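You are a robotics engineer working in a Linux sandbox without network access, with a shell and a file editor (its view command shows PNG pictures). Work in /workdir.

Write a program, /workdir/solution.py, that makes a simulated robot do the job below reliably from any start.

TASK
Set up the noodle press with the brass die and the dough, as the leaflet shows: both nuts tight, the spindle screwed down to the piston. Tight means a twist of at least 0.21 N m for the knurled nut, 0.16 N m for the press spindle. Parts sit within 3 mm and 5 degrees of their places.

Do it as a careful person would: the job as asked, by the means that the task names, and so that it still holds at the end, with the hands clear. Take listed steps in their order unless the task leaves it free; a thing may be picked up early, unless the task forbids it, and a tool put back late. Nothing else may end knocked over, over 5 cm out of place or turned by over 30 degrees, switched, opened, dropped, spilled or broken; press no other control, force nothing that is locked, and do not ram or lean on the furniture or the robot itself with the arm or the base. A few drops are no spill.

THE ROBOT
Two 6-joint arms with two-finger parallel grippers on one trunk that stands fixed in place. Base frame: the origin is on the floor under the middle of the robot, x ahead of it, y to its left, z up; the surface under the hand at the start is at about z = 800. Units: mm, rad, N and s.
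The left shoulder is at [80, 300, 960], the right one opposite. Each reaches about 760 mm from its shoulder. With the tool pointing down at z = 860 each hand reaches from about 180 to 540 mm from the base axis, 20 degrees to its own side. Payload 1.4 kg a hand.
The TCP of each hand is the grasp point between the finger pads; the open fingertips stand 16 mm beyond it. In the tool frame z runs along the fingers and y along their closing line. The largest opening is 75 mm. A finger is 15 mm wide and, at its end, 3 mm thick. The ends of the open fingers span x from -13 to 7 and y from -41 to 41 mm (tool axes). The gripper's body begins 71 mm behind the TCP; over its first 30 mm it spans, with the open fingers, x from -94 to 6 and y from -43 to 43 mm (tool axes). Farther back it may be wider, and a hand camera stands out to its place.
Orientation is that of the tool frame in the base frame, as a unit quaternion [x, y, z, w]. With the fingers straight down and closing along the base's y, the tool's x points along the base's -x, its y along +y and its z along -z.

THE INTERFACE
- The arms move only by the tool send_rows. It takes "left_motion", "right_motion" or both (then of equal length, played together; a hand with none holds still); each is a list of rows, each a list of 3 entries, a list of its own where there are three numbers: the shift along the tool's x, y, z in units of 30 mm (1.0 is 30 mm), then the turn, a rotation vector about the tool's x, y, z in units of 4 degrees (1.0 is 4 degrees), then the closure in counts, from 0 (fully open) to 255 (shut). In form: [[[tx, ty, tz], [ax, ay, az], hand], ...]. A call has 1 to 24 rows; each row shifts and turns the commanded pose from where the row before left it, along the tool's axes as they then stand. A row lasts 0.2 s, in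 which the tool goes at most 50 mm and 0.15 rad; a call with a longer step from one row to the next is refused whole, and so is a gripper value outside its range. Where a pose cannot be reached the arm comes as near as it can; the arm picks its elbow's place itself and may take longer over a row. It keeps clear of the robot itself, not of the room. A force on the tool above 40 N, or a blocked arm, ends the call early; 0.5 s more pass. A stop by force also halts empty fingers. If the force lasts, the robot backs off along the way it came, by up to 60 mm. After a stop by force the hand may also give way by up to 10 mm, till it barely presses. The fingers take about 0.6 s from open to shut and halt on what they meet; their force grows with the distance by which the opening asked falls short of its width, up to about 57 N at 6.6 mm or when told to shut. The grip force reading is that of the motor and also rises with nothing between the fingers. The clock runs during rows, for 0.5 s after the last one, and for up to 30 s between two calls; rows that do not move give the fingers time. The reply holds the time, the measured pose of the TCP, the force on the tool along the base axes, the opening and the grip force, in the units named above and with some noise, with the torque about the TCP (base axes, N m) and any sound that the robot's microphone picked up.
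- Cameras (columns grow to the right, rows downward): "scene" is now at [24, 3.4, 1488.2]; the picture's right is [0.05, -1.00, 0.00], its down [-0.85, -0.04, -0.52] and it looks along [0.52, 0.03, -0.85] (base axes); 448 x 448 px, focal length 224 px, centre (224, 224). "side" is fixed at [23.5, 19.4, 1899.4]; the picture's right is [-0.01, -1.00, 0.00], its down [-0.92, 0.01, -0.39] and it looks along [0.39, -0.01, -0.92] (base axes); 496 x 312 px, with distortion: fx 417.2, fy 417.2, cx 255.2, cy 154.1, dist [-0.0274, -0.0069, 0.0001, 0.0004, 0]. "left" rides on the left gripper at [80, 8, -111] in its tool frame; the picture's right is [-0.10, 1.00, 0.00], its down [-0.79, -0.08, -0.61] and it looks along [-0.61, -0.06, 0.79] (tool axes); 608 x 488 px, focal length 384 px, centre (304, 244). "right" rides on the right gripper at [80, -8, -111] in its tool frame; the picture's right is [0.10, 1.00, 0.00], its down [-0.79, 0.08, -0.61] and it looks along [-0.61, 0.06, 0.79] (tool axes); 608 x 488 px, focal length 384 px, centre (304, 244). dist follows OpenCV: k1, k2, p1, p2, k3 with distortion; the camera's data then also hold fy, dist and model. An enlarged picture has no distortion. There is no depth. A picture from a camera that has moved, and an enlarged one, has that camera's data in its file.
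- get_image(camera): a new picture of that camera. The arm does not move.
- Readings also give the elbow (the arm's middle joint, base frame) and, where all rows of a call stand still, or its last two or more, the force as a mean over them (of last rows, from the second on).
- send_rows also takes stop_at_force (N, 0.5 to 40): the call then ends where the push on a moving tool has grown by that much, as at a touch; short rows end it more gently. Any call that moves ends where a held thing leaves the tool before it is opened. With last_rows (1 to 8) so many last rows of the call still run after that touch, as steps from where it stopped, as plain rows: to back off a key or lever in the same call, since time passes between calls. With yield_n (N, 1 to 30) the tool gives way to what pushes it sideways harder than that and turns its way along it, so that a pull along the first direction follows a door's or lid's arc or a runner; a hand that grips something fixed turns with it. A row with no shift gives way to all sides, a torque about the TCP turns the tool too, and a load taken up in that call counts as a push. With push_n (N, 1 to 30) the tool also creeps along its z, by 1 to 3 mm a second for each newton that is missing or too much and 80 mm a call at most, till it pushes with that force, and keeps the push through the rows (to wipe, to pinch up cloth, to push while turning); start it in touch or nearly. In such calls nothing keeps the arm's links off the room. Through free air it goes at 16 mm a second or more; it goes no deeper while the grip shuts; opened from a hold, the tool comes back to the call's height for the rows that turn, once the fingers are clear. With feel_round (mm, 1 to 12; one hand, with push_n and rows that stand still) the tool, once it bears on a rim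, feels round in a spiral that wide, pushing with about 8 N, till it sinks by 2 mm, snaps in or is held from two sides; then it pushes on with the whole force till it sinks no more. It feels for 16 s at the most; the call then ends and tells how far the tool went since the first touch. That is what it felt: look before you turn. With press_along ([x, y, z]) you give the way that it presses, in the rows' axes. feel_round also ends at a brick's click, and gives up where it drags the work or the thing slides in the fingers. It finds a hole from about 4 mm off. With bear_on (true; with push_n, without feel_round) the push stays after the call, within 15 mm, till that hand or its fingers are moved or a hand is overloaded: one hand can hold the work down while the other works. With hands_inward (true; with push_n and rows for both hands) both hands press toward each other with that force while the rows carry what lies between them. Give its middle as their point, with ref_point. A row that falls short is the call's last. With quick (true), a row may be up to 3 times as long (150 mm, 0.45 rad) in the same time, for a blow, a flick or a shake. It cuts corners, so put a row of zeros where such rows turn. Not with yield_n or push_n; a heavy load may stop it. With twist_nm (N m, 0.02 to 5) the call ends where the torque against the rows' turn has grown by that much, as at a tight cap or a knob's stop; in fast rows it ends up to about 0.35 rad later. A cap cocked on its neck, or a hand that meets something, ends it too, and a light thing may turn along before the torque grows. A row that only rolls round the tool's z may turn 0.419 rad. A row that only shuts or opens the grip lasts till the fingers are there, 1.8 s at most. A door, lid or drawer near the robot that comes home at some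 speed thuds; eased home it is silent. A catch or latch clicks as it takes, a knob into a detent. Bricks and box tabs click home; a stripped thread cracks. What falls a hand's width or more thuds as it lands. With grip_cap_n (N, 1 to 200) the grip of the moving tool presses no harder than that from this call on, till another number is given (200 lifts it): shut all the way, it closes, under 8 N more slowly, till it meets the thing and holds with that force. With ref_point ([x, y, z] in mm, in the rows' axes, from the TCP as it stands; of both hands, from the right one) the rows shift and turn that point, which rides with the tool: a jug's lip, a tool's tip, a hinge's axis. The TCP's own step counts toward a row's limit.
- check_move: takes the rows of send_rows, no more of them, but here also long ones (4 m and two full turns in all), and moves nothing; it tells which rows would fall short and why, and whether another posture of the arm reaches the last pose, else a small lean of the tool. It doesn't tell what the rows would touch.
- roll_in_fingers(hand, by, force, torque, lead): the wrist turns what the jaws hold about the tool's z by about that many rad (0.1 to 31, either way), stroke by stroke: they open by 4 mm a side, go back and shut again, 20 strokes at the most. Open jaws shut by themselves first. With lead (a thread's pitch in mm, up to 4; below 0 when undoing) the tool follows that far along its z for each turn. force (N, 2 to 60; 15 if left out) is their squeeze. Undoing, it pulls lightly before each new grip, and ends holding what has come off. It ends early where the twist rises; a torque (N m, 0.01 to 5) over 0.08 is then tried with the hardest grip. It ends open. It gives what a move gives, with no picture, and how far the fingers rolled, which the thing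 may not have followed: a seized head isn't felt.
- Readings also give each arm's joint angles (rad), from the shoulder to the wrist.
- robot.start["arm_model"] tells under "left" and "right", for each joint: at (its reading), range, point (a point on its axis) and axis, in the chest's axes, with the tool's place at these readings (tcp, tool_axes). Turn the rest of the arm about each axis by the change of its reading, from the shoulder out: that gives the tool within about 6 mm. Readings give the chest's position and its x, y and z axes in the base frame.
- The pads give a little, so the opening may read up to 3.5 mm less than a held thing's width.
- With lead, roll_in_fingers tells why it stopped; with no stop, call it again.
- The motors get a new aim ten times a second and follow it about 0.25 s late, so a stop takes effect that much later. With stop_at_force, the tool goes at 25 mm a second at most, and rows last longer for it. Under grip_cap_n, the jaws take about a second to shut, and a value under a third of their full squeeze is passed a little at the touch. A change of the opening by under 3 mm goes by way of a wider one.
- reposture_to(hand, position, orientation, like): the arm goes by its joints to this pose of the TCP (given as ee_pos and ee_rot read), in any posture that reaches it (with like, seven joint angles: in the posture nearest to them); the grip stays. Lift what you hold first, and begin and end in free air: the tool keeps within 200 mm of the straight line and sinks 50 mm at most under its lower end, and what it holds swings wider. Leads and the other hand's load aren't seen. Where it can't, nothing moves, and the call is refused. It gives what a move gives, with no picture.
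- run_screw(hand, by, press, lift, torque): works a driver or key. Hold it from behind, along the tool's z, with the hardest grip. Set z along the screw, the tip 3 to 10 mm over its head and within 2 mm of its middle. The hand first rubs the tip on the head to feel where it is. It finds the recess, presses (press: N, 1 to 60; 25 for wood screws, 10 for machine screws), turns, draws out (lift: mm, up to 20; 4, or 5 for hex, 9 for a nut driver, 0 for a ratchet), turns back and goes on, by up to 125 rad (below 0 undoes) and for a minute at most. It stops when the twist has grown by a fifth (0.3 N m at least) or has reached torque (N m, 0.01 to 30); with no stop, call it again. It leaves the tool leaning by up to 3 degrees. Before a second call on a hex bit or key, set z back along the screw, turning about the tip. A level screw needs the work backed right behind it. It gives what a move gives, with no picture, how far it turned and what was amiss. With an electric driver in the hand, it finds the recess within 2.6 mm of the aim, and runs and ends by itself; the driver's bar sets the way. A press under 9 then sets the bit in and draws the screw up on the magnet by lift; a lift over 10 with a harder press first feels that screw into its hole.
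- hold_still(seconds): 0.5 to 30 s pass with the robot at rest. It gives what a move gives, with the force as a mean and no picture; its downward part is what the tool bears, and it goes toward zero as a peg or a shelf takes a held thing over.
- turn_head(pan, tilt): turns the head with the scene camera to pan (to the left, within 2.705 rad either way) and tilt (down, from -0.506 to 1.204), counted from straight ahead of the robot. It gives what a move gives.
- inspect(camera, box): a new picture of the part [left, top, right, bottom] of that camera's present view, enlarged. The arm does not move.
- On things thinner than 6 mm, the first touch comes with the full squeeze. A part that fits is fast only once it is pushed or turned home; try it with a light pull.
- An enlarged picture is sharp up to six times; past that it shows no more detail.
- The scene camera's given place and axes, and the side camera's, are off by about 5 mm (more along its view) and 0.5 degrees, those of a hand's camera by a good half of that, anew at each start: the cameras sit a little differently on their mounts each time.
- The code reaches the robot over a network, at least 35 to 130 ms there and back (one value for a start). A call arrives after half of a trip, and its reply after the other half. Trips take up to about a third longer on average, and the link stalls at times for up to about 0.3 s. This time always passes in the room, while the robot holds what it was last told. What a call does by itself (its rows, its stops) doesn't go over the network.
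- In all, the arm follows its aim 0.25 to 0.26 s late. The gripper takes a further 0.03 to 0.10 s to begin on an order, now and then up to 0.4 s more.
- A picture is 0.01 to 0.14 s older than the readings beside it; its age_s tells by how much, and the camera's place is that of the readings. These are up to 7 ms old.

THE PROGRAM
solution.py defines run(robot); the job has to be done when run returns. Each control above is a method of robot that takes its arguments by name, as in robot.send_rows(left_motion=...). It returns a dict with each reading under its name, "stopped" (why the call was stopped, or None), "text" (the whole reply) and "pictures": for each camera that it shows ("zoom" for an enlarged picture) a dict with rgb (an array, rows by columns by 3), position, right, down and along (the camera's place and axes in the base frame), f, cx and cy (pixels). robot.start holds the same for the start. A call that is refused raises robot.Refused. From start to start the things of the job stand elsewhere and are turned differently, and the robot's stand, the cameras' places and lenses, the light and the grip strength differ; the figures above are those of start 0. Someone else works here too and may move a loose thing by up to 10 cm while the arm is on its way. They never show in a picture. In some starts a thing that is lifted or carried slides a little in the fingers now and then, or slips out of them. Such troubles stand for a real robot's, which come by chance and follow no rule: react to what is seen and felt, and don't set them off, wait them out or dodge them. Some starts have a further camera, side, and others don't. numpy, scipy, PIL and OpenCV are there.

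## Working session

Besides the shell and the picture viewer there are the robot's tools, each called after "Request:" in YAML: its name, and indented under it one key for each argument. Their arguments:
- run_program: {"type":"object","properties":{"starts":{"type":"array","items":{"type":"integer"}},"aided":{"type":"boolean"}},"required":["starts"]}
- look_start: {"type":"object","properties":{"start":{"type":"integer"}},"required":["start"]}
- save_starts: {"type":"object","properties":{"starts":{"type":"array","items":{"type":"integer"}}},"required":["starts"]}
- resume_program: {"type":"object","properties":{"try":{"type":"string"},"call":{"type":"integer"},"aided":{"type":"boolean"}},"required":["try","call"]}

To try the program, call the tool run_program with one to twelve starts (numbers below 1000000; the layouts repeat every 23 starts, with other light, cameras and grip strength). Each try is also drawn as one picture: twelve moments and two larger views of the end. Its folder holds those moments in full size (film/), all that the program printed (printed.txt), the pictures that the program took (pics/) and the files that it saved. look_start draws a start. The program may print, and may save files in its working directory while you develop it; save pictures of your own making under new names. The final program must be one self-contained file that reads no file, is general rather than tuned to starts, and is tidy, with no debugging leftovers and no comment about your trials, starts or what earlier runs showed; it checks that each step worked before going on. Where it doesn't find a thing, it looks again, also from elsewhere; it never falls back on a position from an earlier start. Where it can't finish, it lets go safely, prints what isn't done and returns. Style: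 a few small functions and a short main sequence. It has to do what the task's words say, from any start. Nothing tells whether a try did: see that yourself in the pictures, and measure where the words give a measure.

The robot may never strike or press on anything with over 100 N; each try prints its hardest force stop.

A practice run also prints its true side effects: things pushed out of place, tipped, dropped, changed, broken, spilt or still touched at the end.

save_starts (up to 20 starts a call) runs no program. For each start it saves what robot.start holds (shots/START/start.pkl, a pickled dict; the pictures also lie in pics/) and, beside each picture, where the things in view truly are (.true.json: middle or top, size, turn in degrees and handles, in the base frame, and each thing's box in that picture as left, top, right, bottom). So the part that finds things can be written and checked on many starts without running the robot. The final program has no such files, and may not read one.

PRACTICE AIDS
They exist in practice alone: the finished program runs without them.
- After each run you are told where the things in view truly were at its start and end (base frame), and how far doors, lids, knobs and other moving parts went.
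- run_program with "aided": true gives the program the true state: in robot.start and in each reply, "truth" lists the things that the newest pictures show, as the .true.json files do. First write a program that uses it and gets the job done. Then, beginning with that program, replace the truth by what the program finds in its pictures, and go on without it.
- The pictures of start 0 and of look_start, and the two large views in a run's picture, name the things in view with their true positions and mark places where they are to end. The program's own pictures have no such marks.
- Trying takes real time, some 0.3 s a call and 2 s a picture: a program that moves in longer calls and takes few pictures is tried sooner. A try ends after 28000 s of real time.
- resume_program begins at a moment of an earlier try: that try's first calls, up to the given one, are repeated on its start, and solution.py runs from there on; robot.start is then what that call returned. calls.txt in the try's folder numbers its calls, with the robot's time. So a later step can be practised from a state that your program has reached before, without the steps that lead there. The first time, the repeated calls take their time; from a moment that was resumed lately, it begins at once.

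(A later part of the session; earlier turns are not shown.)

```bash
cd /workdir; cat src/e_arm.py src/g_find.py
```

```text
# ---------------------------------------------------------------- the arms

JOINTS = [0, 1, 3, 4, 5, 6]
FRICTION = np.array([6, 24, 18, 22, 18, 16]) * 1e-3     # how far each joint trails its aim
PLAY = np.full(6, .12 * DEG)                            # what the calibration leaves unexplained
PARKED = np.array([-.5, -.45, 1.95, 1.2, .82, -1.65])   # aside, the camera toward the middle


class Arm:
    """One arm: its kinematics, its estimated errors, and the rows that move it."""

    def __init__(self, robot, belief, name):
        self.robot, self.belief, self.name = robot, belief, name
        self.side = 1 if name == 'left' else -1
        model, chest = robot.start['arm_model'][name], robot.start['chest position']
        self.home, self.range = np.array(model['at'])[JOINTS], np.array(model['range'])[JOINTS]
        self.points = np.array(model['point'])[JOINTS] + chest
        self.axes = np.array(model['axis'])[JOINTS]
        self.axes /= norm(self.axes)[:, None]
        self.tool = frame(np.add(model['tcp'], chest), rot(rotvec(np.transpose(model['tool_axes']))))
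        self.value = np.zeros(18)                       # per joint: zero error, sag, play
        belief.add(self, np.r_[np.array([1, 2, 2, 3, 3, 3]) * DEG, np.full(6, .002), PLAY])
        self.q, self.closure, self.held = self.home, 0, None
        self.checked, self.adrift = False, False
        self.leads = np.array([-FRICTION, FRICTION])    # aim less reading, going down and going up
        self.read(robot.start)
        self.aim, self.parked = self.chain(np.array([self.q, PARKED]))[0]
        self.mount = inv(self.aim) @ camera_pose(robot.start['pictures'][name])
        self.camera = Node(belief, self, self.mount, spread(2, 2.5, .3, .3))
        self.camera.cast = colour_cast(robot.start['pictures'][name]['rgb'])
        fingers = Node(belief, self, np.eye(4), spread(.3, .5))
        fingers.kind, fingers.solids = 'fingers', finger_outline(self.opening)
        fit(View(robot.start['pictures'][name], self.camera), [fingers])

    def chain(self, q):
        """The tool's pose and the joints' points and axes, for one or many sets of angles."""
        turn = (np.atleast_2d(q) - self.home)[:, :, None, None]
        T, points, axes = np.tile(np.eye(4), (len(turn), 1, 1)), [], []
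        for j, (point, axis) in enumerate(zip(self.points, self.axes)):
            points.append(T[:, :3, :3] @ point + T[:, :3, 3])
            axes.append(T[:, :3, :3] @ axis)
            K, link = np.cross(np.eye(3), axis), np.tile(np.eye(4), (len(turn), 1, 1))
            link[:, :3, :3] += np.sin(turn[:, j]) * K + (1 - np.cos(turn[:, j])) * (K @ K)
            link[:, :3, 3] = point - link[:, :3, :3] @ point
            T = T @ link
        result = T @ self.tool, np.stack(points, 1), np.stack(axes, 1)
        return result if np.ndim(q) == 2 else [item[0] for item in result]

    def load(self, q):
        """Roughly the torque of the arm's own weight on each joint, N m."""
        _, points, axes = self.chain(q)
        arms = points[..., None, 1:, :] - points[..., :, None, :]
        masses = np.triu(np.tile([.5, 1., .8, .5, .6], (6, 1)))
        return .0098 * (np.cross(arms, -UP) * axes[..., None, :] * masses[..., None]).sum((-1, -2))

    def true(self, q):
        return q + self.value[:6] + self.value[6:12] * self.load(q) + self.value[12:]

    def solve(self, poses, start=None):
        """The angles that give these poses, and by how much they fall short."""
        poses = np.reshape(poses, (-1, 4, 4))
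        q = np.tile(self.home if start is None else start, (len(poses), 1))
        if start is None:
            dx, dy = (poses[:, :2, 3] - 120 * poses[:, :2, 2] - self.points[0, :2]).T
            q[:, 0] = np.arctan2(dy, dx) * self.axes[0, 2]
        for _ in range(25):
            T, points, axes = self.chain(q)
            miss = np.c_[poses[:, :3, 3] - T[:, :3, 3],
                         200 * rotvec(poses[:, :3, :3] @ np.swapaxes(T[:, :3, :3], 1, 2))]
            if norm(miss).max() < .01:
                break
            J = np.concatenate([np.cross(axes, T[:, None, :3, 3] - points), 200 * axes], 2)
            step = np.linalg.solve(J @ np.swapaxes(J, 1, 2) + 30 * np.eye(6), J @ miss[..., None])[..., 0]
            q = np.clip(q + step / np.maximum(abs(step).max(1, keepdims=True) / .5, 1), *self.range.T)
        return q, norm(miss)

    def angles(self, poses, start=None):
        """The readings at which the tool truly has these poses, and the room left to the limits."""
        q, miss = self.solve(poses, start)
        q = 2 * q - self.true(q)
        low = np.maximum(self.range[:, 0], [-9, -9, .45, -9, .25, -9])
        high = np.minimum(self.range[:, 1], [9, 9, 2.7, 9, 2.9, 9])
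        return q, np.where(miss < .5, np.minimum(q - low, high - q).min(1), -1)

    @staticmethod
    def changed(value, change):
        return value + change

    def pose(self):
        if self.cached[0] is not self.value:
            self.cached = self.value, self.chain(self.true(self.q))
        return self.cached[1][0]

    def corners(self):
        return np.vstack([solid.corners for solid in self.solids])

    def jacobian(self):
        self.pose()
        _, points, axes = self.cached[1]
        twists = np.c_[np.cross(axes, ORIGIN - points), axes].T
        J = np.zeros((6, len(self.belief.cov)))
        J[:, self.slots] = np.c_[twists, twists * self.load(self.q), twists]
        return J

    def locate(self, reading, joints=None):
        """Takes in a reading of the tool's pose and, if given, the coarser one of the joints."""
        q = self.solve(reading, self.q)[0][0]
        if joints is not None:
            T, points, axes = self.chain(q)
            J = np.c_[np.cross(axes, T[:3, 3] - points), 70 * axes]
            q = q + np.linalg.solve(J @ J.T / 150 ** 2 + np.eye(6), np.array(joints)[JOINTS] - q)
        keep = np.exp(-abs(q - self.q) / .2 - 1e-3)
        self.belief.loosen(self.slots[12:], np.diag(PLAY * np.sqrt(1 - keep ** 2)), keep)
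        self.q, self.value, self.cached = q, self.value * np.r_[np.ones(12), keep], (None, None)

    def read(self, reply):
        def own(key):
            return np.array(reply[f'{self.name}_{key}'], float)
        self.locate(frame(own('ee_pos'), Rotation.from_quat(own('ee_rot')).as_matrix()), own('joint angles'))
        self.force, self.torque = own('ft_force'), own('ft_torque')
        self.opening = float(own('opening'))
        self.solids = hand_solids(round(self.opening))

    def rows_to(self, aims):
        """Rows that lead the commanded pose through these poses, in steps that are allowed."""
        rows, passed = [], [self.aim]
        for aim in aims:
            start = passed[-1]
            whole = inv(start) @ aim
            count = int(max(norm(whole[:3, 3]) / 48, norm(rotvec(whole[:3, :3])) / .145)) + 1
            for k in range(1, count + 1):
                passed.append(between(start, aim, k / count))
                step = inv(passed[-2]) @ passed[-1]
                rows.append([(step[:3, 3] / 30).tolist(), (rotvec(step[:3, :3]) / (4 * DEG)).tolist(),
                             int(self.closure)])
        return rows, passed

    def send(self, aims, **options):
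        """Plays commanded poses, one a row. Returns why the arm stopped early, or None."""
        rows, passed = self.rows_to(aims)
        for first in range(0, len(rows), 24):
            reply = self.robot.send_rows(**{self.name + '_motion': rows[first:first + 24]}, **options)
            self.read(reply)
            self.aim = passed[min(first + 24, len(rows))]
            stopped = reply['stopped'] or ('out of reach' if 'out of reach' in reply['text'] else None)
            if stopped or self.adrift:
                self.resync()
            if self.held and self.closure == 255 and (self.opening < 6 or 'left the tool' in str(stopped)):
                part, self.held = self.held, None
                part.parent = None
                raise Failed(f'the {part.name} slipped out')
            if stopped:
                return stopped
        return None

    def follow(self, path, rest=2, free=True, **options):
        """Moves along joint angles, one set a row, each joint led by what its friction takes.
        A move in free air also teaches how much that is."""
        aims, start, way = [], self.q, np.zeros(6)
        for step, q in zip(np.diff([start, *path], axis=0), path):
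            way = np.clip(way + step / .004, -1, 1)
            lead = self.leads.mean(0) + way * np.ptp(self.leads, axis=0) / 2
            aims.append(np.clip(q + lead, self.range[:, 0] + .01, self.range[:, 1] - .01))
        stopped = self.send(self.chain(np.array(aims + aims[-1:] * rest))[0], **options)
        if free and not stopped:
            way = np.where(abs(way) == 1, way, np.sign(self.q - start) * (abs(self.q - start) > .006))
            self.leads += .4 * (way == [[-1], [1]]) * (aims[-1] - self.q - self.leads).clip(-.03, .03)
            half = np.clip(np.ptp(self.leads, axis=0) / 2, .6 * FRICTION, 1.8 * FRICTION)
            self.leads = self.leads.mean(0).clip(-.015, .015) + np.array([-half, half])
        return stopped

    def sweep(self, stations, speed=40., **options):
        """Moves through sets of joint angles, easing in and out; speed is in mm a row."""
        stations = np.vstack([self.q, stations])
        poses = self.chain(stations)[0]
        turns = norm(rotvec(poses[1:, :3, :3] @ np.swapaxes(poses[:-1, :3, :3], 1, 2)))
        lengths = np.maximum(norm(np.diff(poses[:, :3, 3], axis=0)), 330 * turns) + 1e-6
        marks = np.r_[0, np.cumsum(lengths)]
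        count = int(marks[-1] / speed) + 2
        pace = np.cumsum(np.minimum(np.minimum(np.arange(count), np.arange(count)[::-1]) + .7, 2))
        path = np.array([np.interp(pace / pace[-1] * marks[-1], marks, q) for q in stations.T]).T
        return self.follow(path, **options)

    def glide(self, goal, speed=15., **options):
        """Moves the tool straight to a pose."""
        start = self.pose()
        count = int(norm(goal[:3, 3] - start[:3, 3]) / 25) + 1
        path, room = self.angles([between(start, goal, k / count) for k in range(1, count + 1)], self.q)
        if room.min() < -.15:
            raise Failed(f'the {self.name} hand cannot reach')
        return self.sweep(path, speed, **options)

    def above(self, q, height):
        """These readings with the fingertips higher by the shoulder alone."""
        T, points, axes = self.chain(q)
        return q + np.eye(6)[1] * height / np.cross(axes[1], apply(T, TIP) - points[1])[2]

    def rise(self, height, speed=8., **options):
        """Moves up or down by the shoulder alone; friction keeps the other joints where they are."""
        path = np.linspace(self.q, self.above(self.q, height), int(abs(height) / speed) + 2)
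        return self.follow(path[1:], **options)

    def nudge(self, change):
        """Shifts some joints a little. They stick and slip, so each backs off and comes in anew."""
        goal, back = self.q + change, -.022 * np.sign(abs(change))
        self.follow([goal + back, goal + back, goal + back / 2, goal])

    def wiggle(self, centre, radius):
        """Circles the wrist round some readings while the shoulder keeps pressing, so that a held
        part finds its seat."""
        middle = self.solve(self.aim, self.q)[0][0]
        middle[3:5] = (centre + self.leads.mean(0))[3:5]
        row = np.arange(1, 25)[:, None]
        size = np.interp(row, [0, 2, 15, 23], [0, 1, 1, 0]) * (FRICTION + radius / 185)
        circle = np.eye(6)[3] * np.cos(row * np.pi / 4) + np.eye(6)[4] * np.sin(row * np.pi / 4)
        self.send(self.chain(middle + size * circle)[0])

    def resync(self):
        """Gives the arm an absolute aim where it stands; a stop or a search leaves that unknown."""
        self.aim = self.chain(self.q + self.leads.mean(0))[0]
        try:
            self.read(self.robot.reposture_to(
                hand=self.name, position=self.aim[:3, 3].tolist(), like=np.insert(self.q, 2, 0).tolist(),
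                orientation=Rotation.from_matrix(self.aim[:3, :3]).as_quat().tolist()))
            self.adrift = False
        except self.robot.Refused:                      # too near the body; once more after the next move
            self.adrift = True

    def grip(self, opening, force=200):
        self.closure = round(255 * (1 - np.clip(opening / 75, 0, 1)))
        self.send([self.aim], grip_cap_n=force)

    def offset(self, tool, points):
        """By how much some points of the tool would miss their places in the pose `tool` if the
        shoulder alone lowered it, and the turns of the other joints that would mend that."""
        goal, q = apply(tool, points), self.true(self.q)
        for _ in range(3):
            q = self.above(q, (goal - apply(self.chain(q)[0], points))[:, 2].mean())
        T, pivots, axes = self.chain(q)
        miss = (goal - apply(T, points)) * (1, 1, .4)
        rates = (np.cross(axes[:, None], apply(T, points) - pivots[:, None]) * (1, 1, .4)).reshape(6, -1)
        rates -= np.outer(rates[:, 2::3].sum(1) / rates[1, 2::3].sum(), rates[1])
        rates[[0, 2, 5]] *= len(points) > 1
        change = np.linalg.solve(rates @ rates.T + 100 * np.eye(6), rates @ miss.ravel())
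        return norm(miss).max(), change, abs(change) * norm(rates) / np.sqrt(len(points))

    def line_up(self, tool, points, tolerance):
        """Sets the arm so that the shoulder alone would lower some points of the tool to their goal."""
        for attempt in range(9):
            miss, change, effect = self.offset(tool, points)
            if miss < tolerance * (1 + .1 * attempt):
                break
            self.nudge(change.clip(-.08, .08) * (effect >= min(.5 * tolerance, effect.max())))


def camera_pose(picture):
    axes = np.c_[picture['right'], picture['down'], picture['along']]
    return frame(picture['position'], rot(rotvec(axes)))


def leaning(azimuth, lean):
    """The tool pointing down and, by `lean`, toward `azimuth`; the fingers close level."""
    return rot(azimuth * UP) @ rot([0, np.pi - lean, 0])



# ---------------------------------------------------------------- finding things

FOUND = .33                             # the share of its edges that shows that a thing is there
SEARCH_ORDER = ('stand', 'leaflet', 'block', 'spindle', 'yoke', 'die', 'board', 'piston', 'nut', 'second nut',
                'barrel', 'spare die', 'dough')


def ground(cell, points):
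    """The points set down on the table, or on the flat thing that lies there."""
    points = points * (1, 1, 0) + cell.table.pose()[:3, 3]
    heights = np.zeros(len(points))
    for part in cell.known():
        if part.kind in ('stand', 'block', 'board'):
            over = part.solids[0].distance(apply(inv(part.pose()), points + 4 * UP)) < -3
            heights[over] = part.solids[0].corners[:, 2].max()
    return points + heights[:, None] * UP


def candidates(cell, view, part, rests):
    """Poses on the table at which a part's edges find support in a view, the best first."""
    body, large = part.solids[0], part.kind == 'leaflet'
    steps = np.arange(-60, 60, 8 if large else 3)
    spots = np.array([(x, y, 0) for x in (np.arange(590, 951, 120) if large else np.arange(230, 711, 120))
                      for y in range(-480, 481, 120)])[:, None] + [(x, y, 0.) for x in steps for y in steps]
    colour = cv2.dilate(view.colours[body.colour], np.ones((7, 7)))
    part.parent, found = None, []
    for patch in [ground(cell, patch) for patch in spots]:
        anchor = patch.mean(0)
        patch = patch[cell.gaps(patch + 9 * UP, [cell.parts['block']] * (part.kind == 'spindle')) > 4]
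        for rest in rests if len(patch) else ():
            pixels = view.project(patch + apply(rest, body.corners).mean(0))
            likely = patch[view.contains(pixels, 12) & (view.sample(colour, pixels[None])[0] > .4)]
            if len(likely):
                model = Part(Belief(), part.name, part.kind)
                model.value = frame(anchor) @ rest
                edges = Edges(view, [model], most=70)
                if len(edges.point) >= 16:
                    support = view.support(edges, view.project(edges.point + (likely - anchor)[:, None]), 1.8)
                    found.append((support.max(), frame(likely[support.argmax()]) @ rest))
    return [pose for _, pose in sorted(found, key=lambda item: -item[0])]


def suppose(cell, part, pose):
    """Takes a part to rest near this pose."""
    sigma = spread(3, 0, 2 * (part.kind == 'spindle'), 4 * (part.kind in RESTS))
    part.put(cell.table, pose, sigma if tilt(pose) < 1 else np.array([3, .5, 3, 0, 6 * DEG, 0]))


def close_up(view, part):
    return view.cut(apply(part.pose(), part.corners()))


def plausible(cell, view, part):
    """From 0 to 1: a thing stands out by its colour, is not inside another, and was not missed there."""
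    body, ignore = part.solids[0], [part] + [cell.parts['block']] * (part.kind == 'spindle')
    core = body.corners - body.corners.mean(0)
    points = apply(part.pose(), body.corners - np.array([.2, .6, -.6])[:, None, None] * core)
    if cell.gaps(points[:2], ignore).min() < -3:
        return 0.
    pixels = view.project(points)
    pixels[2] += 14 * view.f / 1000 * np.sign(pixels[2] - pixels[1])
    colour = view.sample(view.colours[body.colour], pixels)
    contrast = 1 if body.colour == 'any' else colour[:2].mean() - colour[2].mean()
    view.tries.append(contrast)
    return ramp(contrast, -.1, .35) * .7 ** sum(norm(part.middle() - spot) < 20 for spot in part.missed)


def search(cell, view, part, rests):
    """Looks for a part all over the table. Returns the best match's share of edges and its pose."""
    tried = [(0., frame())]
    for pose in candidates(cell, view.half if view.f > 700 else view, part, rests)[:400]:
        if len(tried) < 7 and all(norm(pose[:3, 3] - other[:3, 3]) > 15 for _, other in tried):
            suppose(cell, part, pose)
            weight, others = plausible(cell, view, part), cell.known(but=[part]) + cell.arms
            if weight > .3:
                tried.append((weight * align(close_up(view, part), [part], others, cell.belief.root())[1], pose))
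    return max(tried, key=lambda item: item[0])


def locate(cell, view, part):
    """Finds a part in a view: where it was, else upright anywhere, else toppled."""
    before = part.value
    if part.known:
        part.loosen(spread(.5, 0, 0, .3) * (tilt(part.pose()) < 1))
        if cell.match(close_up(view, part), [part], max(FOUND, .7 * part.share)):
            return True
    share, pose = search(cell, view, part, RESTS.get(part.kind, [frame()]))
    if part.kind in TOPPLED and share < .6:
        other = search(cell, view, part, TOPPLED[part.kind])
        share, pose = other if other[0] > share + .08 * (share > FOUND) else (share, pose)
    if part.kind == 'stand' and before[:3, 0] @ pose[:3, 0] < 0:     # keep its ends apart
        pose = pose @ turned(np.pi)
    suppose(cell, part, pose)
    part.share = share
    if share < FOUND or not cell.match(close_up(view, part), [part]):
        part.parent = None
    else:
        cell.footing += list(apply(part.pose(), part.corners()[::5] / 5)[:, :2])
    return part.known


def survey(cell):
    """With both arms aside, finds all that is on the table."""
    for arm in cell.arms:
        cell.park(arm)
    view = cell.mosaic()
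    for name in SEARCH_ORDER:
        part = cell.parts[name]
        if part.parent in (None, cell.table) and part.kind not in cell.absent:
            if not locate(cell, cell.view() if name == 'leaflet' else view, part) and part.kind not in SEATS:
                cell.absent.add(part.kind)
    cell.absent.discard('stand')
    if not cell.parts['stand'].known:
        raise Failed('the stand cannot be found')


def look_around(cell, part):
    """Looks for a part with the hands' cameras, which see what is hidden from the head."""
    stand = cell.parts['stand'].pose()[:3, 3]
    for arm in cell.arms:
        cell.use(arm)
        for point in (stand * (1.25, 1.25, 1), np.array([380, 330 * arm.side, TABLE])):
            cell.travel(arm, cell.vantage(arm, point, 340))
            if locate(cell, cell.view(arm), part):
                return
    raise Failed(f'the {part.name} cannot be found')
```

```bash
cd /workdir; cat src/h_plan.py src/i_skills.py src/j_screw.py src/k_job.py
```

```text
# ---------------------------------------------------------------- choosing hand and grasp

LEANS = np.array([10, 20, 28, 35, 41, 46, 52, 60, 68, 100, 125]) * DEG    # the last for what has toppled
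AZIMUTHS = np.arange(36) * 10 * DEG
RELEASE = 12                            # by so much the fingers open to let go of a part

Move = namedtuple('Move', 'merit arm hold goal')


def grasp(kind, azimuth, lean):
    """The tool's pose in the frame of a part."""
    R, beyond = leaning(azimuth, lean), 7 * (lean - 32 * DEG)
    return frame([beyond * np.cos(azimuth), beyond * np.sin(azimuth), GRIPS[kind][0]] - R @ TIP, R)


def rate(cell, arm, part, pose, gap, headroom):
    """For each lean and azimuth, how well the hand holds the part at a pose; 0 if it cannot.
    The fingers need `gap` more than the part's width, and the hand `headroom` above."""
    tools = pose @ np.array([grasp(part.kind, a, lean) for lean in LEANS for a in AZIMUTHS])
    merit = np.zeros(len(tools))
    outward = (tools[:, :2, 3] - arm.points[0, :2]) * tools[:, :2, 2]
    wanted = outward.sum(1) > -.3 * norm(outward) if tilt(pose) < 1 else abs(tools[:, 2, 1]) < .1
    tried = np.flatnonzero(wanted & (tools[:, 2, 2] < 0))
    q, room = arm.angles(tools[tried])
    room = np.minimum(room, arm.angles(raised(tools[tried], headroom))[1] + .1)
    tried, q, room = tried[room > .04], q[room > .04], room[room > .04]
    if len(tried):
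        ignore = [part] + [cell.parts['barrel']] * (part.kind == 'piston')
        height, width, _ = GRIPS[part.kind]
        opening = min(width + gap, 75)
        clear = cell.clearance(arm, q, opening, ignore, load=False)
        reach = tools[tried, :3, 3] - arm.points[0] - 40 * UP      # lowered by the shoulder, the hand drifts
        drift = reach[:, 2] * (reach[:, :2] * tools[tried, :2, 1]).sum(1) / norm(reach[:, :2]) ** 2
        drift *= (part.corners()[:, 2].max() - height) / (opening - width)
        merit[tried] = np.minimum(room / .3, 1) ** .5 * np.clip(clear / 13, 0, 1) / (1 + (3 * drift) ** 4)
    return merit.reshape(len(LEANS), len(AZIMUTHS))


def stroke_merit(merit, steps):
    """For each lean and azimuth, the least merit in a clockwise stroke of so many steps."""
    return np.min([np.roll(merit, k, 1) for k in range(steps + 1)], 0)


def plan_strokes(cell, part):
    """The best way to turn a part on its thread: the arm, its lean, its first and last azimuth."""
    best = 0, None
    for arm in cell.arms:
        merit = rate(cell, arm, part, frame(part.pose()[:3, 3]), 19, 25)
        for steps in (9,) if part.kind == 'spindle' else range(3, 13):
            score = stroke_merit(merit, steps) * np.cos(LEANS / 2)[:, None] * (steps + (arm is cell.busy))
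            lean, first = np.unravel_index(score.argmax(), score.shape)
            if score.max() > best[0]:
                best = score.max(), (arm, LEANS[lean], AZIMUTHS[first], AZIMUTHS[first] - AZIMUTHS[steps])
    if not best[1]:
        raise Failed(f'no hand can turn the {part.name}')
    return best[1]


def pair(part, takes, gives, goal, seated):
    """The best move with one grasp, given each arm's merits at both ends. The goal is turned to suit it."""
    steps, best = np.arange(len(AZIMUTHS)), Move(0, None, None, None)
    allowed = np.ones((len(steps), len(steps)))
    if part.kind == 'yoke':                                 # best crosswise, with both studs in view
        allowed *= ((steps[:, None] - steps) % 18 == 0) * (1 - .5 * seated * (1 - abs(np.sin(AZIMUTHS))))
    if part.kind == 'spindle':
        allowed *= (steps[:, None] % 9 == 0) * (1 - .3 * (steps[:, None] % 18 == 0))
    for (arm, take), give in zip(takes.items(), gives.values()):
        if part.kind in THREADS and seated:
            give = np.max([stroke_merit(give, count) * (count / 4) ** .5 for count in (2, 3, 4)], 0)
            give *= np.cos(LEANS.clip(max=1.2))[:, None] ** .5
        merit = take[:, :, None] * give[:, None] * allowed * np.cos(LEANS / 2)[:, None, None]
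        lean, a, b = np.unravel_index(merit.argmax(), merit.shape)
        if merit.max() > best.merit:
            best = Move(merit.max(), arm, grasp(part.kind, AZIMUTHS[a], LEANS[lean]),
                        goal @ turned(AZIMUTHS[b] - AZIMUTHS[a]))
    return best


def free_spots(cell, part):
    """Some places on the table with room for a part, apart from one another."""
    spots = np.array([(x, y, cell.table.pose()[2, 3]) for x in range(260, 581, 20) for y in range(-280, 281, 20)])
    room = cell.gaps(spots + 5 * UP, [part]) - norm(part.corners()[:, :2]).max().clip(max=45) \
        - norm(spots[:, :2] - (380, 0)) / 30
    room *= Delaunay(cell.footing).find_simplex(spots[:, :2]) >= 0
    found = []
    while room.max() > 0 and len(found) < 8:
        found.append(spots[room.argmax()])
        room[norm(spots - found[-1]) < 80] = 0
    return found


def relay_poses(cell, part):
    """Poses on the table where a part could be set down to be gripped anew."""
    if tilt(part.pose()) > 1:
        rests = headings(0, 360, 90, TOPPLED[part.kind][0])
    else:
        rests = headings(0, 180 * (part.kind != 'spindle'), 45 if part.kind == 'yoke' else 180)
    poses = [frame(spot) @ rest for spot in free_spots(cell, part) for rest in rests]
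    return [pose for pose in poses if cell.gaps(apply(pose, part.corners()), [part]).min() > 15]


def plan_moves(cell, part, goal):
    """One move that takes a part to its goal or, where that is awkward, two by way of the table."""
    def merits(pose, gap=30, headroom=40):
        return {arm: rate(cell, arm, part, pose, gap, headroom) for arm in cell.arms}

    def worth(moves):
        return min(move.merit for move in moves) * .6 ** len(moves)

    takes, gives = merits(part.pose()), merits(goal, RELEASE, 25)
    best = [pair(part, takes, gives, goal, True)]
    for pose in relay_poses(cell, part) if best[0].merit < .35 else ():
        there = merits(pose)
        best = max(best, [pair(part, takes, there, pose, False), pair(part, there, gives, goal, True)], key=worth)
    if not best[0].merit:
        raise Failed(f'no hand can bring the {part.name}')
    return best


# ---------------------------------------------------------------- taking and placing

SLIDE = spread(4, 4, 6, 3)              # how far a part may slide in the fingers


class Seat:
    """A part's place on the stand."""

    def __init__(self, stand, kind, x=0.):
        self.stand, self.spot = stand, frame((x, 0, 0))
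        self.touch, self.release, self.rest = SEATS[kind]

    def pose(self, height):
        return raised(self.stand.pose() @ self.spot, height)

    def level(self, part):
        return part.pose()[2, 3] - self.stand.pose()[2, 3]


def readings(arm, tool):
    q, room = arm.angles(tool)
    if room[0] < -.1:
        raise Failed(f'the {arm.name} hand cannot reach')
    return q[0]


def open_round(arm, part, gap):
    arm.grip(min(GRIPS[part.kind][1] + gap, 75))


def sight(cell, arm, part, place):
    """Looks at a part and its place on the stand, from the hand and from the side."""
    watchers = [None] * (part.kind == 'spindle') + [cell.arms[arm is cell.arms[0]]]
    seen = [cell.look(arm, part, *cell.press(), stray=SLIDE)]
    if not any(seen + [cell.watch(watcher, part, place, SLIDE) for watcher in watchers]):
        raise Failed(f'the {part.name} or the stand is not where it was')


def observe(cell, arm, part):
    """Looks at a part that is about to be gripped."""
    if part.parent is cell.parts['stand']:
        return sight(cell, arm, part, part.middle())
    upright = tilt(part.pose()) < 1
    part.loosen(spread(1, .2, 0, .5) if upright else np.array([1, .2, 1, 0, DEG, 0]))
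    if not cell.look(arm, part, stray=spread(4, 0, 0, 4) if upright else SLIDE):
        part.missed.append(part.middle())
        part.parent = None
        raise Failed(f'the {part.name} is not where it was')


def lower(arm, tool, tolerance=2.):
    """Brings the fingertips to the height that they have in a pose."""
    for attempt in range(6):
        height = (apply(arm.pose(), TIP) - apply(tool, TIP))[2]
        if abs(height) < tolerance * (1 + .1 * attempt):
            break
        arm.rise(-height if height > 0 else 8 - height)


def approach(cell, arm, part, hold):
    """Brings the open fingers down round a part, looking until they are over it."""
    above = apply(part.pose(), part.corners())[:, 2].max() - apply(part.pose() @ hold, TIP)[2] + 14
    cell.travel(arm, arm.above(readings(arm, part.pose() @ hold), above), 25)
    for down in (False, True):
        for attempt in range(4):
            if down:
                lower(arm, part.pose() @ hold)
            observe(cell, arm, part)
            if arm.offset(part.pose() @ hold, [TIP])[0] < 1.8 + down + .4 * attempt:
                break
            arm.line_up(part.pose() @ hold, [TIP], 1.5)


def take(cell, arm, part, hold):
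    """Picks a part up with the given grasp."""
    _, width, force = GRIPS[part.kind]
    if part.kind == 'spindle' and abs(hold[0, 1]) < .5:
        width = 16
    cell.use(arm)
    open_round(arm, part, 30)
    cell.travel(arm, cell.vantage(arm, part.middle(), 230, readings(arm, part.pose() @ hold), [part]))
    observe(cell, arm, part)
    approach(cell, arm, part, hold)
    for opening in (width + 4, 0):                      # a quick close could tip the part over
        arm.grip(opening, force)
    if not -5 < arm.opening - width < 3:
        raise Failed(f'the grip on the {part.name} missed')
    seen = inv(arm.pose()) @ part.pose()
    seen[1, 3] = 0
    part.put(arm, arm.pose() @ seen, spread(1.5, 1, 2, 2 * (part.kind in RESTS)))
    arm.held = part
    arm.glide(raised(arm.pose(), 55 if part.kind == 'spindle' else 30), 10)
    if not cell.look(arm, part, stray=SLIDE) and not cell.look(arm, part, stray=3 * SLIDE):
        raise Failed(f'the {part.name} sits badly in the hand')


def set_down(cell, arm, pose):
    """Puts the held part down on the table."""
    part = arm.held
    cell.travel(arm, arm.above(readings(arm, pose @ inv(part.value)), 20), 25)
    cell.look(arm, part, stray=SLIDE)
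    arm.glide(raised(pose @ inv(part.value), 12))
    arm.rise(pose[2, 3] - part.pose()[2, 3] - 3, speed=4, free=False)
    open_round(arm, part, 25)
    suppose(cell, part, frame((*part.pose()[:2, 3], pose[2, 3]), pose[:3, :3]))
    arm.held = None
    arm.glide(raised(arm.pose(), 45))


def put_aside(cell, arm):
    """Sets the held part down, upright or on its side, wherever there is room for it and the hand."""
    part = arm.held
    lean = np.arctan2(-part.value[0, 2], -part.value[2, 2])
    leans = [lean] * (part.kind != 'spindle') + [lean - np.pi / 2] * (part.kind in TOPPLED)
    turns = [leaning(azimuth, lean) @ part.value[:3, :3] for lean in leans for azimuth in AZIMUTHS[::2]]
    poses = np.array([frame(spot - (part.corners() @ R[2]).min() * UP, R)
                      for spot in free_spots(cell, part) for R in turns])
    q, room = arm.angles(poses @ inv(part.value))
    merit = np.min([cell.clearance(arm, q, arm.opening + 25, load=False), 50 * room.clip(max=.25),
                    cell.gaps(apply(poses, part.corners()), [part]).min(1)], 0)
    set_down(cell, arm, poses[(merit + 3 * poses[:, 2, 2]).argmax()])
    part.parent = None


def hover(cell, arm, part, seat):
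    """Brings the held part just over its place."""
    holes = {'yoke': [(-POST, 0, 0), (POST, 0, 0), (0, 16, 0)],
             'spindle': [(0, 0, 0), (0, 0, 30)]}.get(part.kind, [(0, 0, 0)])

    def tool():
        return seat.pose(seat.touch) @ inv(part.value)

    for height in (40, 11) if norm(arm.pose()[:3, 3] - tool()[:3, 3]) > 30 else (11,):
        cell.travel(arm, arm.above(readings(arm, tool()), height), height)
        part.loosen(spread(1, 1, 1.5, 1))
        sight(cell, arm, part, seat.pose(seat.touch)[:3, 3])
    for attempt in range(4):
        if arm.offset(tool(), apply(part.value, holes))[0] < .8 + .15 * attempt:
            break
        arm.line_up(tool(), apply(part.value, holes), .6)
        sight(cell, arm, part, seat.pose(seat.touch)[:3, 3])


def highest(part, seat):
    """The level of the higher side of a part's foot."""
    foot = part.corners()[part.corners()[:, 2] < .1]
    return seat.level(part) + (foot @ part.pose()[2, :3]).max()


def insert(cell, arm, part, seat):
    """Puts the held part into its place and lets go."""
    depth = min(seat.touch - seat.release, 6)
    for _ in range(3):
        hover(cell, arm, part, seat)
        centre = arm.q
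        arm.rise(seat.touch - depth - 3 - seat.level(part), speed=4, free=False)
        for radius in (2, 5, 8):
            if seat.level(part) > seat.touch - .6 * depth:
                arm.wiggle(centre, radius)
        part.loosen(spread(.7, .7, 1.5, .5))
        sight(cell, arm, part, seat.pose(seat.touch)[:3, 3])
        if highest(part, seat) < seat.touch - depth / 3:
            break
        arm.rise(14)
    else:
        raise Failed(f'the {part.name} does not go in')
    if seat.level(part) > seat.release + 2:
        arm.rise(seat.release - seat.level(part), speed=6, free=False)
    open_round(arm, part, RELEASE)
    part.put(seat.stand, seat.pose(seat.rest), spread(1, 1, 1, 1))
    arm.held = None
    arm.rise(35, 12)


# ---------------------------------------------------------------- screwing

STROKE_TWIST = .3                       # ends a stroke, N m
PULL = 20                               # a part that has taken holds the hand when it is sent up so far
MARGIN = .27                            # the twist read must pass the tight one by this: the joints rub


def arc(tool, axis, angle, sink=0., step=7 * DEG):
    """The poses of a tool that swings about an upright axis and sinks meanwhile."""
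    shares = np.linspace(0, 1, int(abs(angle) / step) + 2)[1:]
    return [frame(axis - sink * s * UP) @ turned(angle * s) @ frame(-axis) @ tool for s in shares]


def swing(arm, poses, **options):
    """Swings the hand along an arc. Returns why it stopped, if it did, and how far it turned."""
    start = arm.pose()
    stopped = arm.follow(arm.angles(poses, arm.q)[0], **options)
    return stopped, rotvec(arm.pose()[:3, :3] @ start[:3, :3].T)[2]


def note_on_thread(part, seat, level, angle):
    """Notes that a part stands on its thread at this level and heading."""
    pose, spindle = seat.pose(level), part.kind == 'spindle'
    part.put(seat.stand, pose @ turned(angle - heading(pose)), spread(.4, .8, .3 + spindle, 3 * spindle))


def start_thread(cell, arm, part, seat):
    """Sets the held part on its thread, turns it under light pressure until a pull shows that it
    has taken, and lets go."""
    for attempt in range(4):
        hover(cell, arm, part, seat)
        centre, axis = arm.q, seat.pose(0)[:3, 3]
        arm.rise(seat.touch - 8 - seat.level(part), speed=4, free=False)
        if attempt:
            arm.wiggle(centre, 1.5 * attempt)
        swing(arm, arc(raised(arm.pose(), -5), axis, -30 * DEG, step=3 * DEG), free=False, twist_nm=STROKE_TWIST)
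        level = seat.level(part)
        arm.rise(PULL, speed=4, free=False)
        risen = seat.level(part) - level
        part.loosen(spread(.7, 1.5, 1.5, .5))
        sight(cell, arm, part, seat.pose(seat.touch)[:3, 3])
        if risen < PULL / 4 and seat.level(part) < seat.touch + 3 and norm((part.pose()[:3, 3] - axis)[:2]) < 4:
            arm.resync()
            open_round(arm, part, 19)
            note_on_thread(part, seat, seat.level(part), heading(part.pose()))
            arm.held = None
            arm.rise(35, 12)
            return sight(cell, arm, part, part.middle())
    raise Failed(f'the {part.name} does not take on its thread')


def strain(arm, axis, target, span):
    """Turns on in small steps until the twist read about the axis reaches the target.
    Returns the highest twist and how far the hand turned."""
    start, peak = arm.pose(), 0.
    for pose in arc(start, axis, -span, step=1.5 * DEG):
        swing(arm, [pose], free=False)
        peak = max(peak, (arm.torque + np.cross(arm.pose()[:3, 3] - axis, arm.force) / 1000)[2])
        if peak >= target:
            break
    angle = rotvec(arm.pose()[:3, :3] @ start[:3, :3].T)[2]
    arm.resync()
    return peak, angle


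def tighten(cell, part, seat):
    """Turns a part down its thread, stroke by stroke, until it is measured to be tight."""
    (pitch, tight), nut = THREADS[part.kind], part.kind == 'nut'
    arm, lean, first, last = plan_strokes(cell, part)

    def azimuth():                      # the spindle's handle is gripped squarely, lengthwise or across
        return first if nut else first + 10 * DEG - (first + 10 * DEG - heading(part.pose())) % (np.pi / 2)

    def tool(angle):
        return frame(seat.pose(seat.level(part))[:3, 3]) @ grasp(part.kind, angle, lean)

    cell.use(arm)
    open_round(arm, part, 19)
    approach(cell, arm, part, inv(part.pose()) @ tool(azimuth()))
    lefts, stopped, strained = [], None, 0
    window = int(4 * np.pi / (first - last))            # strokes in two turns
    for stroke in range(4 * window + 10):
        start, axis, left = azimuth(), seat.pose(0)[:3, 3], seat.level(part) - seat.rest
        down, peak = left < .5 + pitch / 2, 0.
        lefts.append(left)
        if not down and stroke >= window and lefts[-window - 1] - left < pitch / 2:
            break
        arm.grip(0, GRIPS[part.kind][2])
        if arm.opening < 10:
            raise Failed(f'the grip on the {part.name} missed')
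        if stopped or (down and stroke > 3 and lefts[-4] - left < pitch / 10):
            peak, angle = strain(arm, axis, tight + MARGIN, (40 if nut else 12) * DEG)
            stopped, strained = None, strained + down
        else:
            poses = arc(tool(start), axis, last - start, pitch * (start - last) / (2 * np.pi),
                        (3.5 if left < .2 + pitch / 3 else 7) * DEG)
            stopped, angle = swing(arm, poses, free=False, twist_nm=STROKE_TWIST)
        open_round(arm, part, 19)
        if peak >= tight + MARGIN * (1 if strained < 3 else .6):
            if not down:
                break
            return arm.rise(35, 12)
        note_on_thread(part, seat, seat.level(part) + pitch * angle / (2 * np.pi), heading(part.pose()) + angle)
        swing(arm, arc(tool(start + angle), axis, azimuth() - start - angle))
        sight(cell, arm, part, part.middle())
        lower(arm, tool(azimuth()), 3)
    raise Failed(f'the {part.name} does not go down tight')


# ---------------------------------------------------------------- the job

STEPS = ('die', 'barrel', 'dough', 'piston', 'yoke', 'nut', 'second nut', 'spindle')


def seat_of(cell, part):
    """A part's place; the nuts take the studs as they lie, left and right."""
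    stand = cell.parts['stand']
    if part.kind != 'nut':
        return Seat(stand, part.kind)
    other = cell.parts['second nut' if part.name == 'nut' else 'nut']
    if part.parent is stand:
        side = part.value[0, 3]
    elif other.parent is stand:
        side = -other.value[0, 3]
    else:
        side = stand.pose()[1, 0] * (part.pose()[1, 3] - (other if other.known else stand).pose()[1, 3])
    return Seat(stand, 'nut', np.copysign(POST, side))


def fetch(cell, part):
    """Finds a part and picks it up so that it can go to its seat. Returns the arm and the seat."""
    if not part.known:
        look_around(cell, part)
    seat = seat_of(cell, part)
    move, *later = plan_moves(cell, part, seat.pose(seat.release))
    if later:
        take(cell, move.arm, part, move.hold)
        set_down(cell, move.arm, move.goal)
        move = plan_moves(cell, part, seat.pose(seat.release))[0]
        if move.goal[2, 3] < TABLE + 50:
            raise Failed(f'the {part.name} lies awkwardly')
    take(cell, move.arm, part, move.hold)
    seat.spot = inv(seat.stand.pose()) @ raised(move.goal, -seat.release)
    return move.arm, seat


def in_place(cell, part):
    """Looks from both sides and from above whether a part is in its seat or on its thread."""
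    if part.parent is not cell.parts['stand']:
        return False
    if part.kind == 'dough':            # let go deep in the barrel; the piston's level will bear it out
        return True
    for arm in cell.arms:
        cell.park(arm)
    seat = seat_of(cell, part)
    part.loosen(SLIDE / 2)
    if not any([cell.watch(arm, part, part.middle(), SLIDE) for arm in (None, *cell.arms)]):
        part.parent = None
        return False
    top = (seat.touch if part.kind in THREADS else seat.rest) + (6 if part.kind == 'piston' else 3)
    return highest(part, seat) < top and norm(part.pose()[:2, 3] - seat.pose(0)[:2, 3]) < 3.5


def install(cell, part):
    """Brings one part to its place, from wherever it is, and screws it tight if it has a thread."""
    if not in_place(cell, part):
        survey(cell)
        arm, seat = fetch(cell, part)
        (start_thread if part.kind in THREADS else insert)(cell, arm, part, seat)
        if part.kind not in THREADS and not in_place(cell, part):
            raise Failed(f'the {part.name} is not seated')
    if part.kind in THREADS:
        tighten(cell, part, seat_of(cell, part))


def clear_hands(cell):
    """Sets down what a hand holds, opens it and takes it aside."""
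    for arm in cell.arms:
        if arm.held:
            arm.rise(25)
            put_aside(cell, arm)
        elif arm is cell.busy:
            arm.grip(min(arm.opening + 30, 75))
            arm.rise(40)
        cell.park(arm)


def persist(cell, step):
    """Tries a step several times; tells whether it was done."""
    for _ in range(6):
        try:
            step()
            return True
        except (Failed, cell.robot.Refused) as trouble:
            print('trouble:', trouble)
            try:
                clear_hands(cell)
            except (Failed, cell.robot.Refused) as more:
                print('trouble:', more)
    return False


def run(robot):
    cell = Cell(robot)
    for arm in cell.arms:
        arm.resync()
        arm.glide(frame((400, 300 * arm.side, 1050), leaning(0, 25 * DEG)), 40)
    for done, name in enumerate(STEPS):
        if not persist(cell, lambda: install(cell, cell.parts[name])):
            print('not done:', ', '.join(STEPS[done:]))
            break
    persist(cell, lambda: clear_hands(cell))
```

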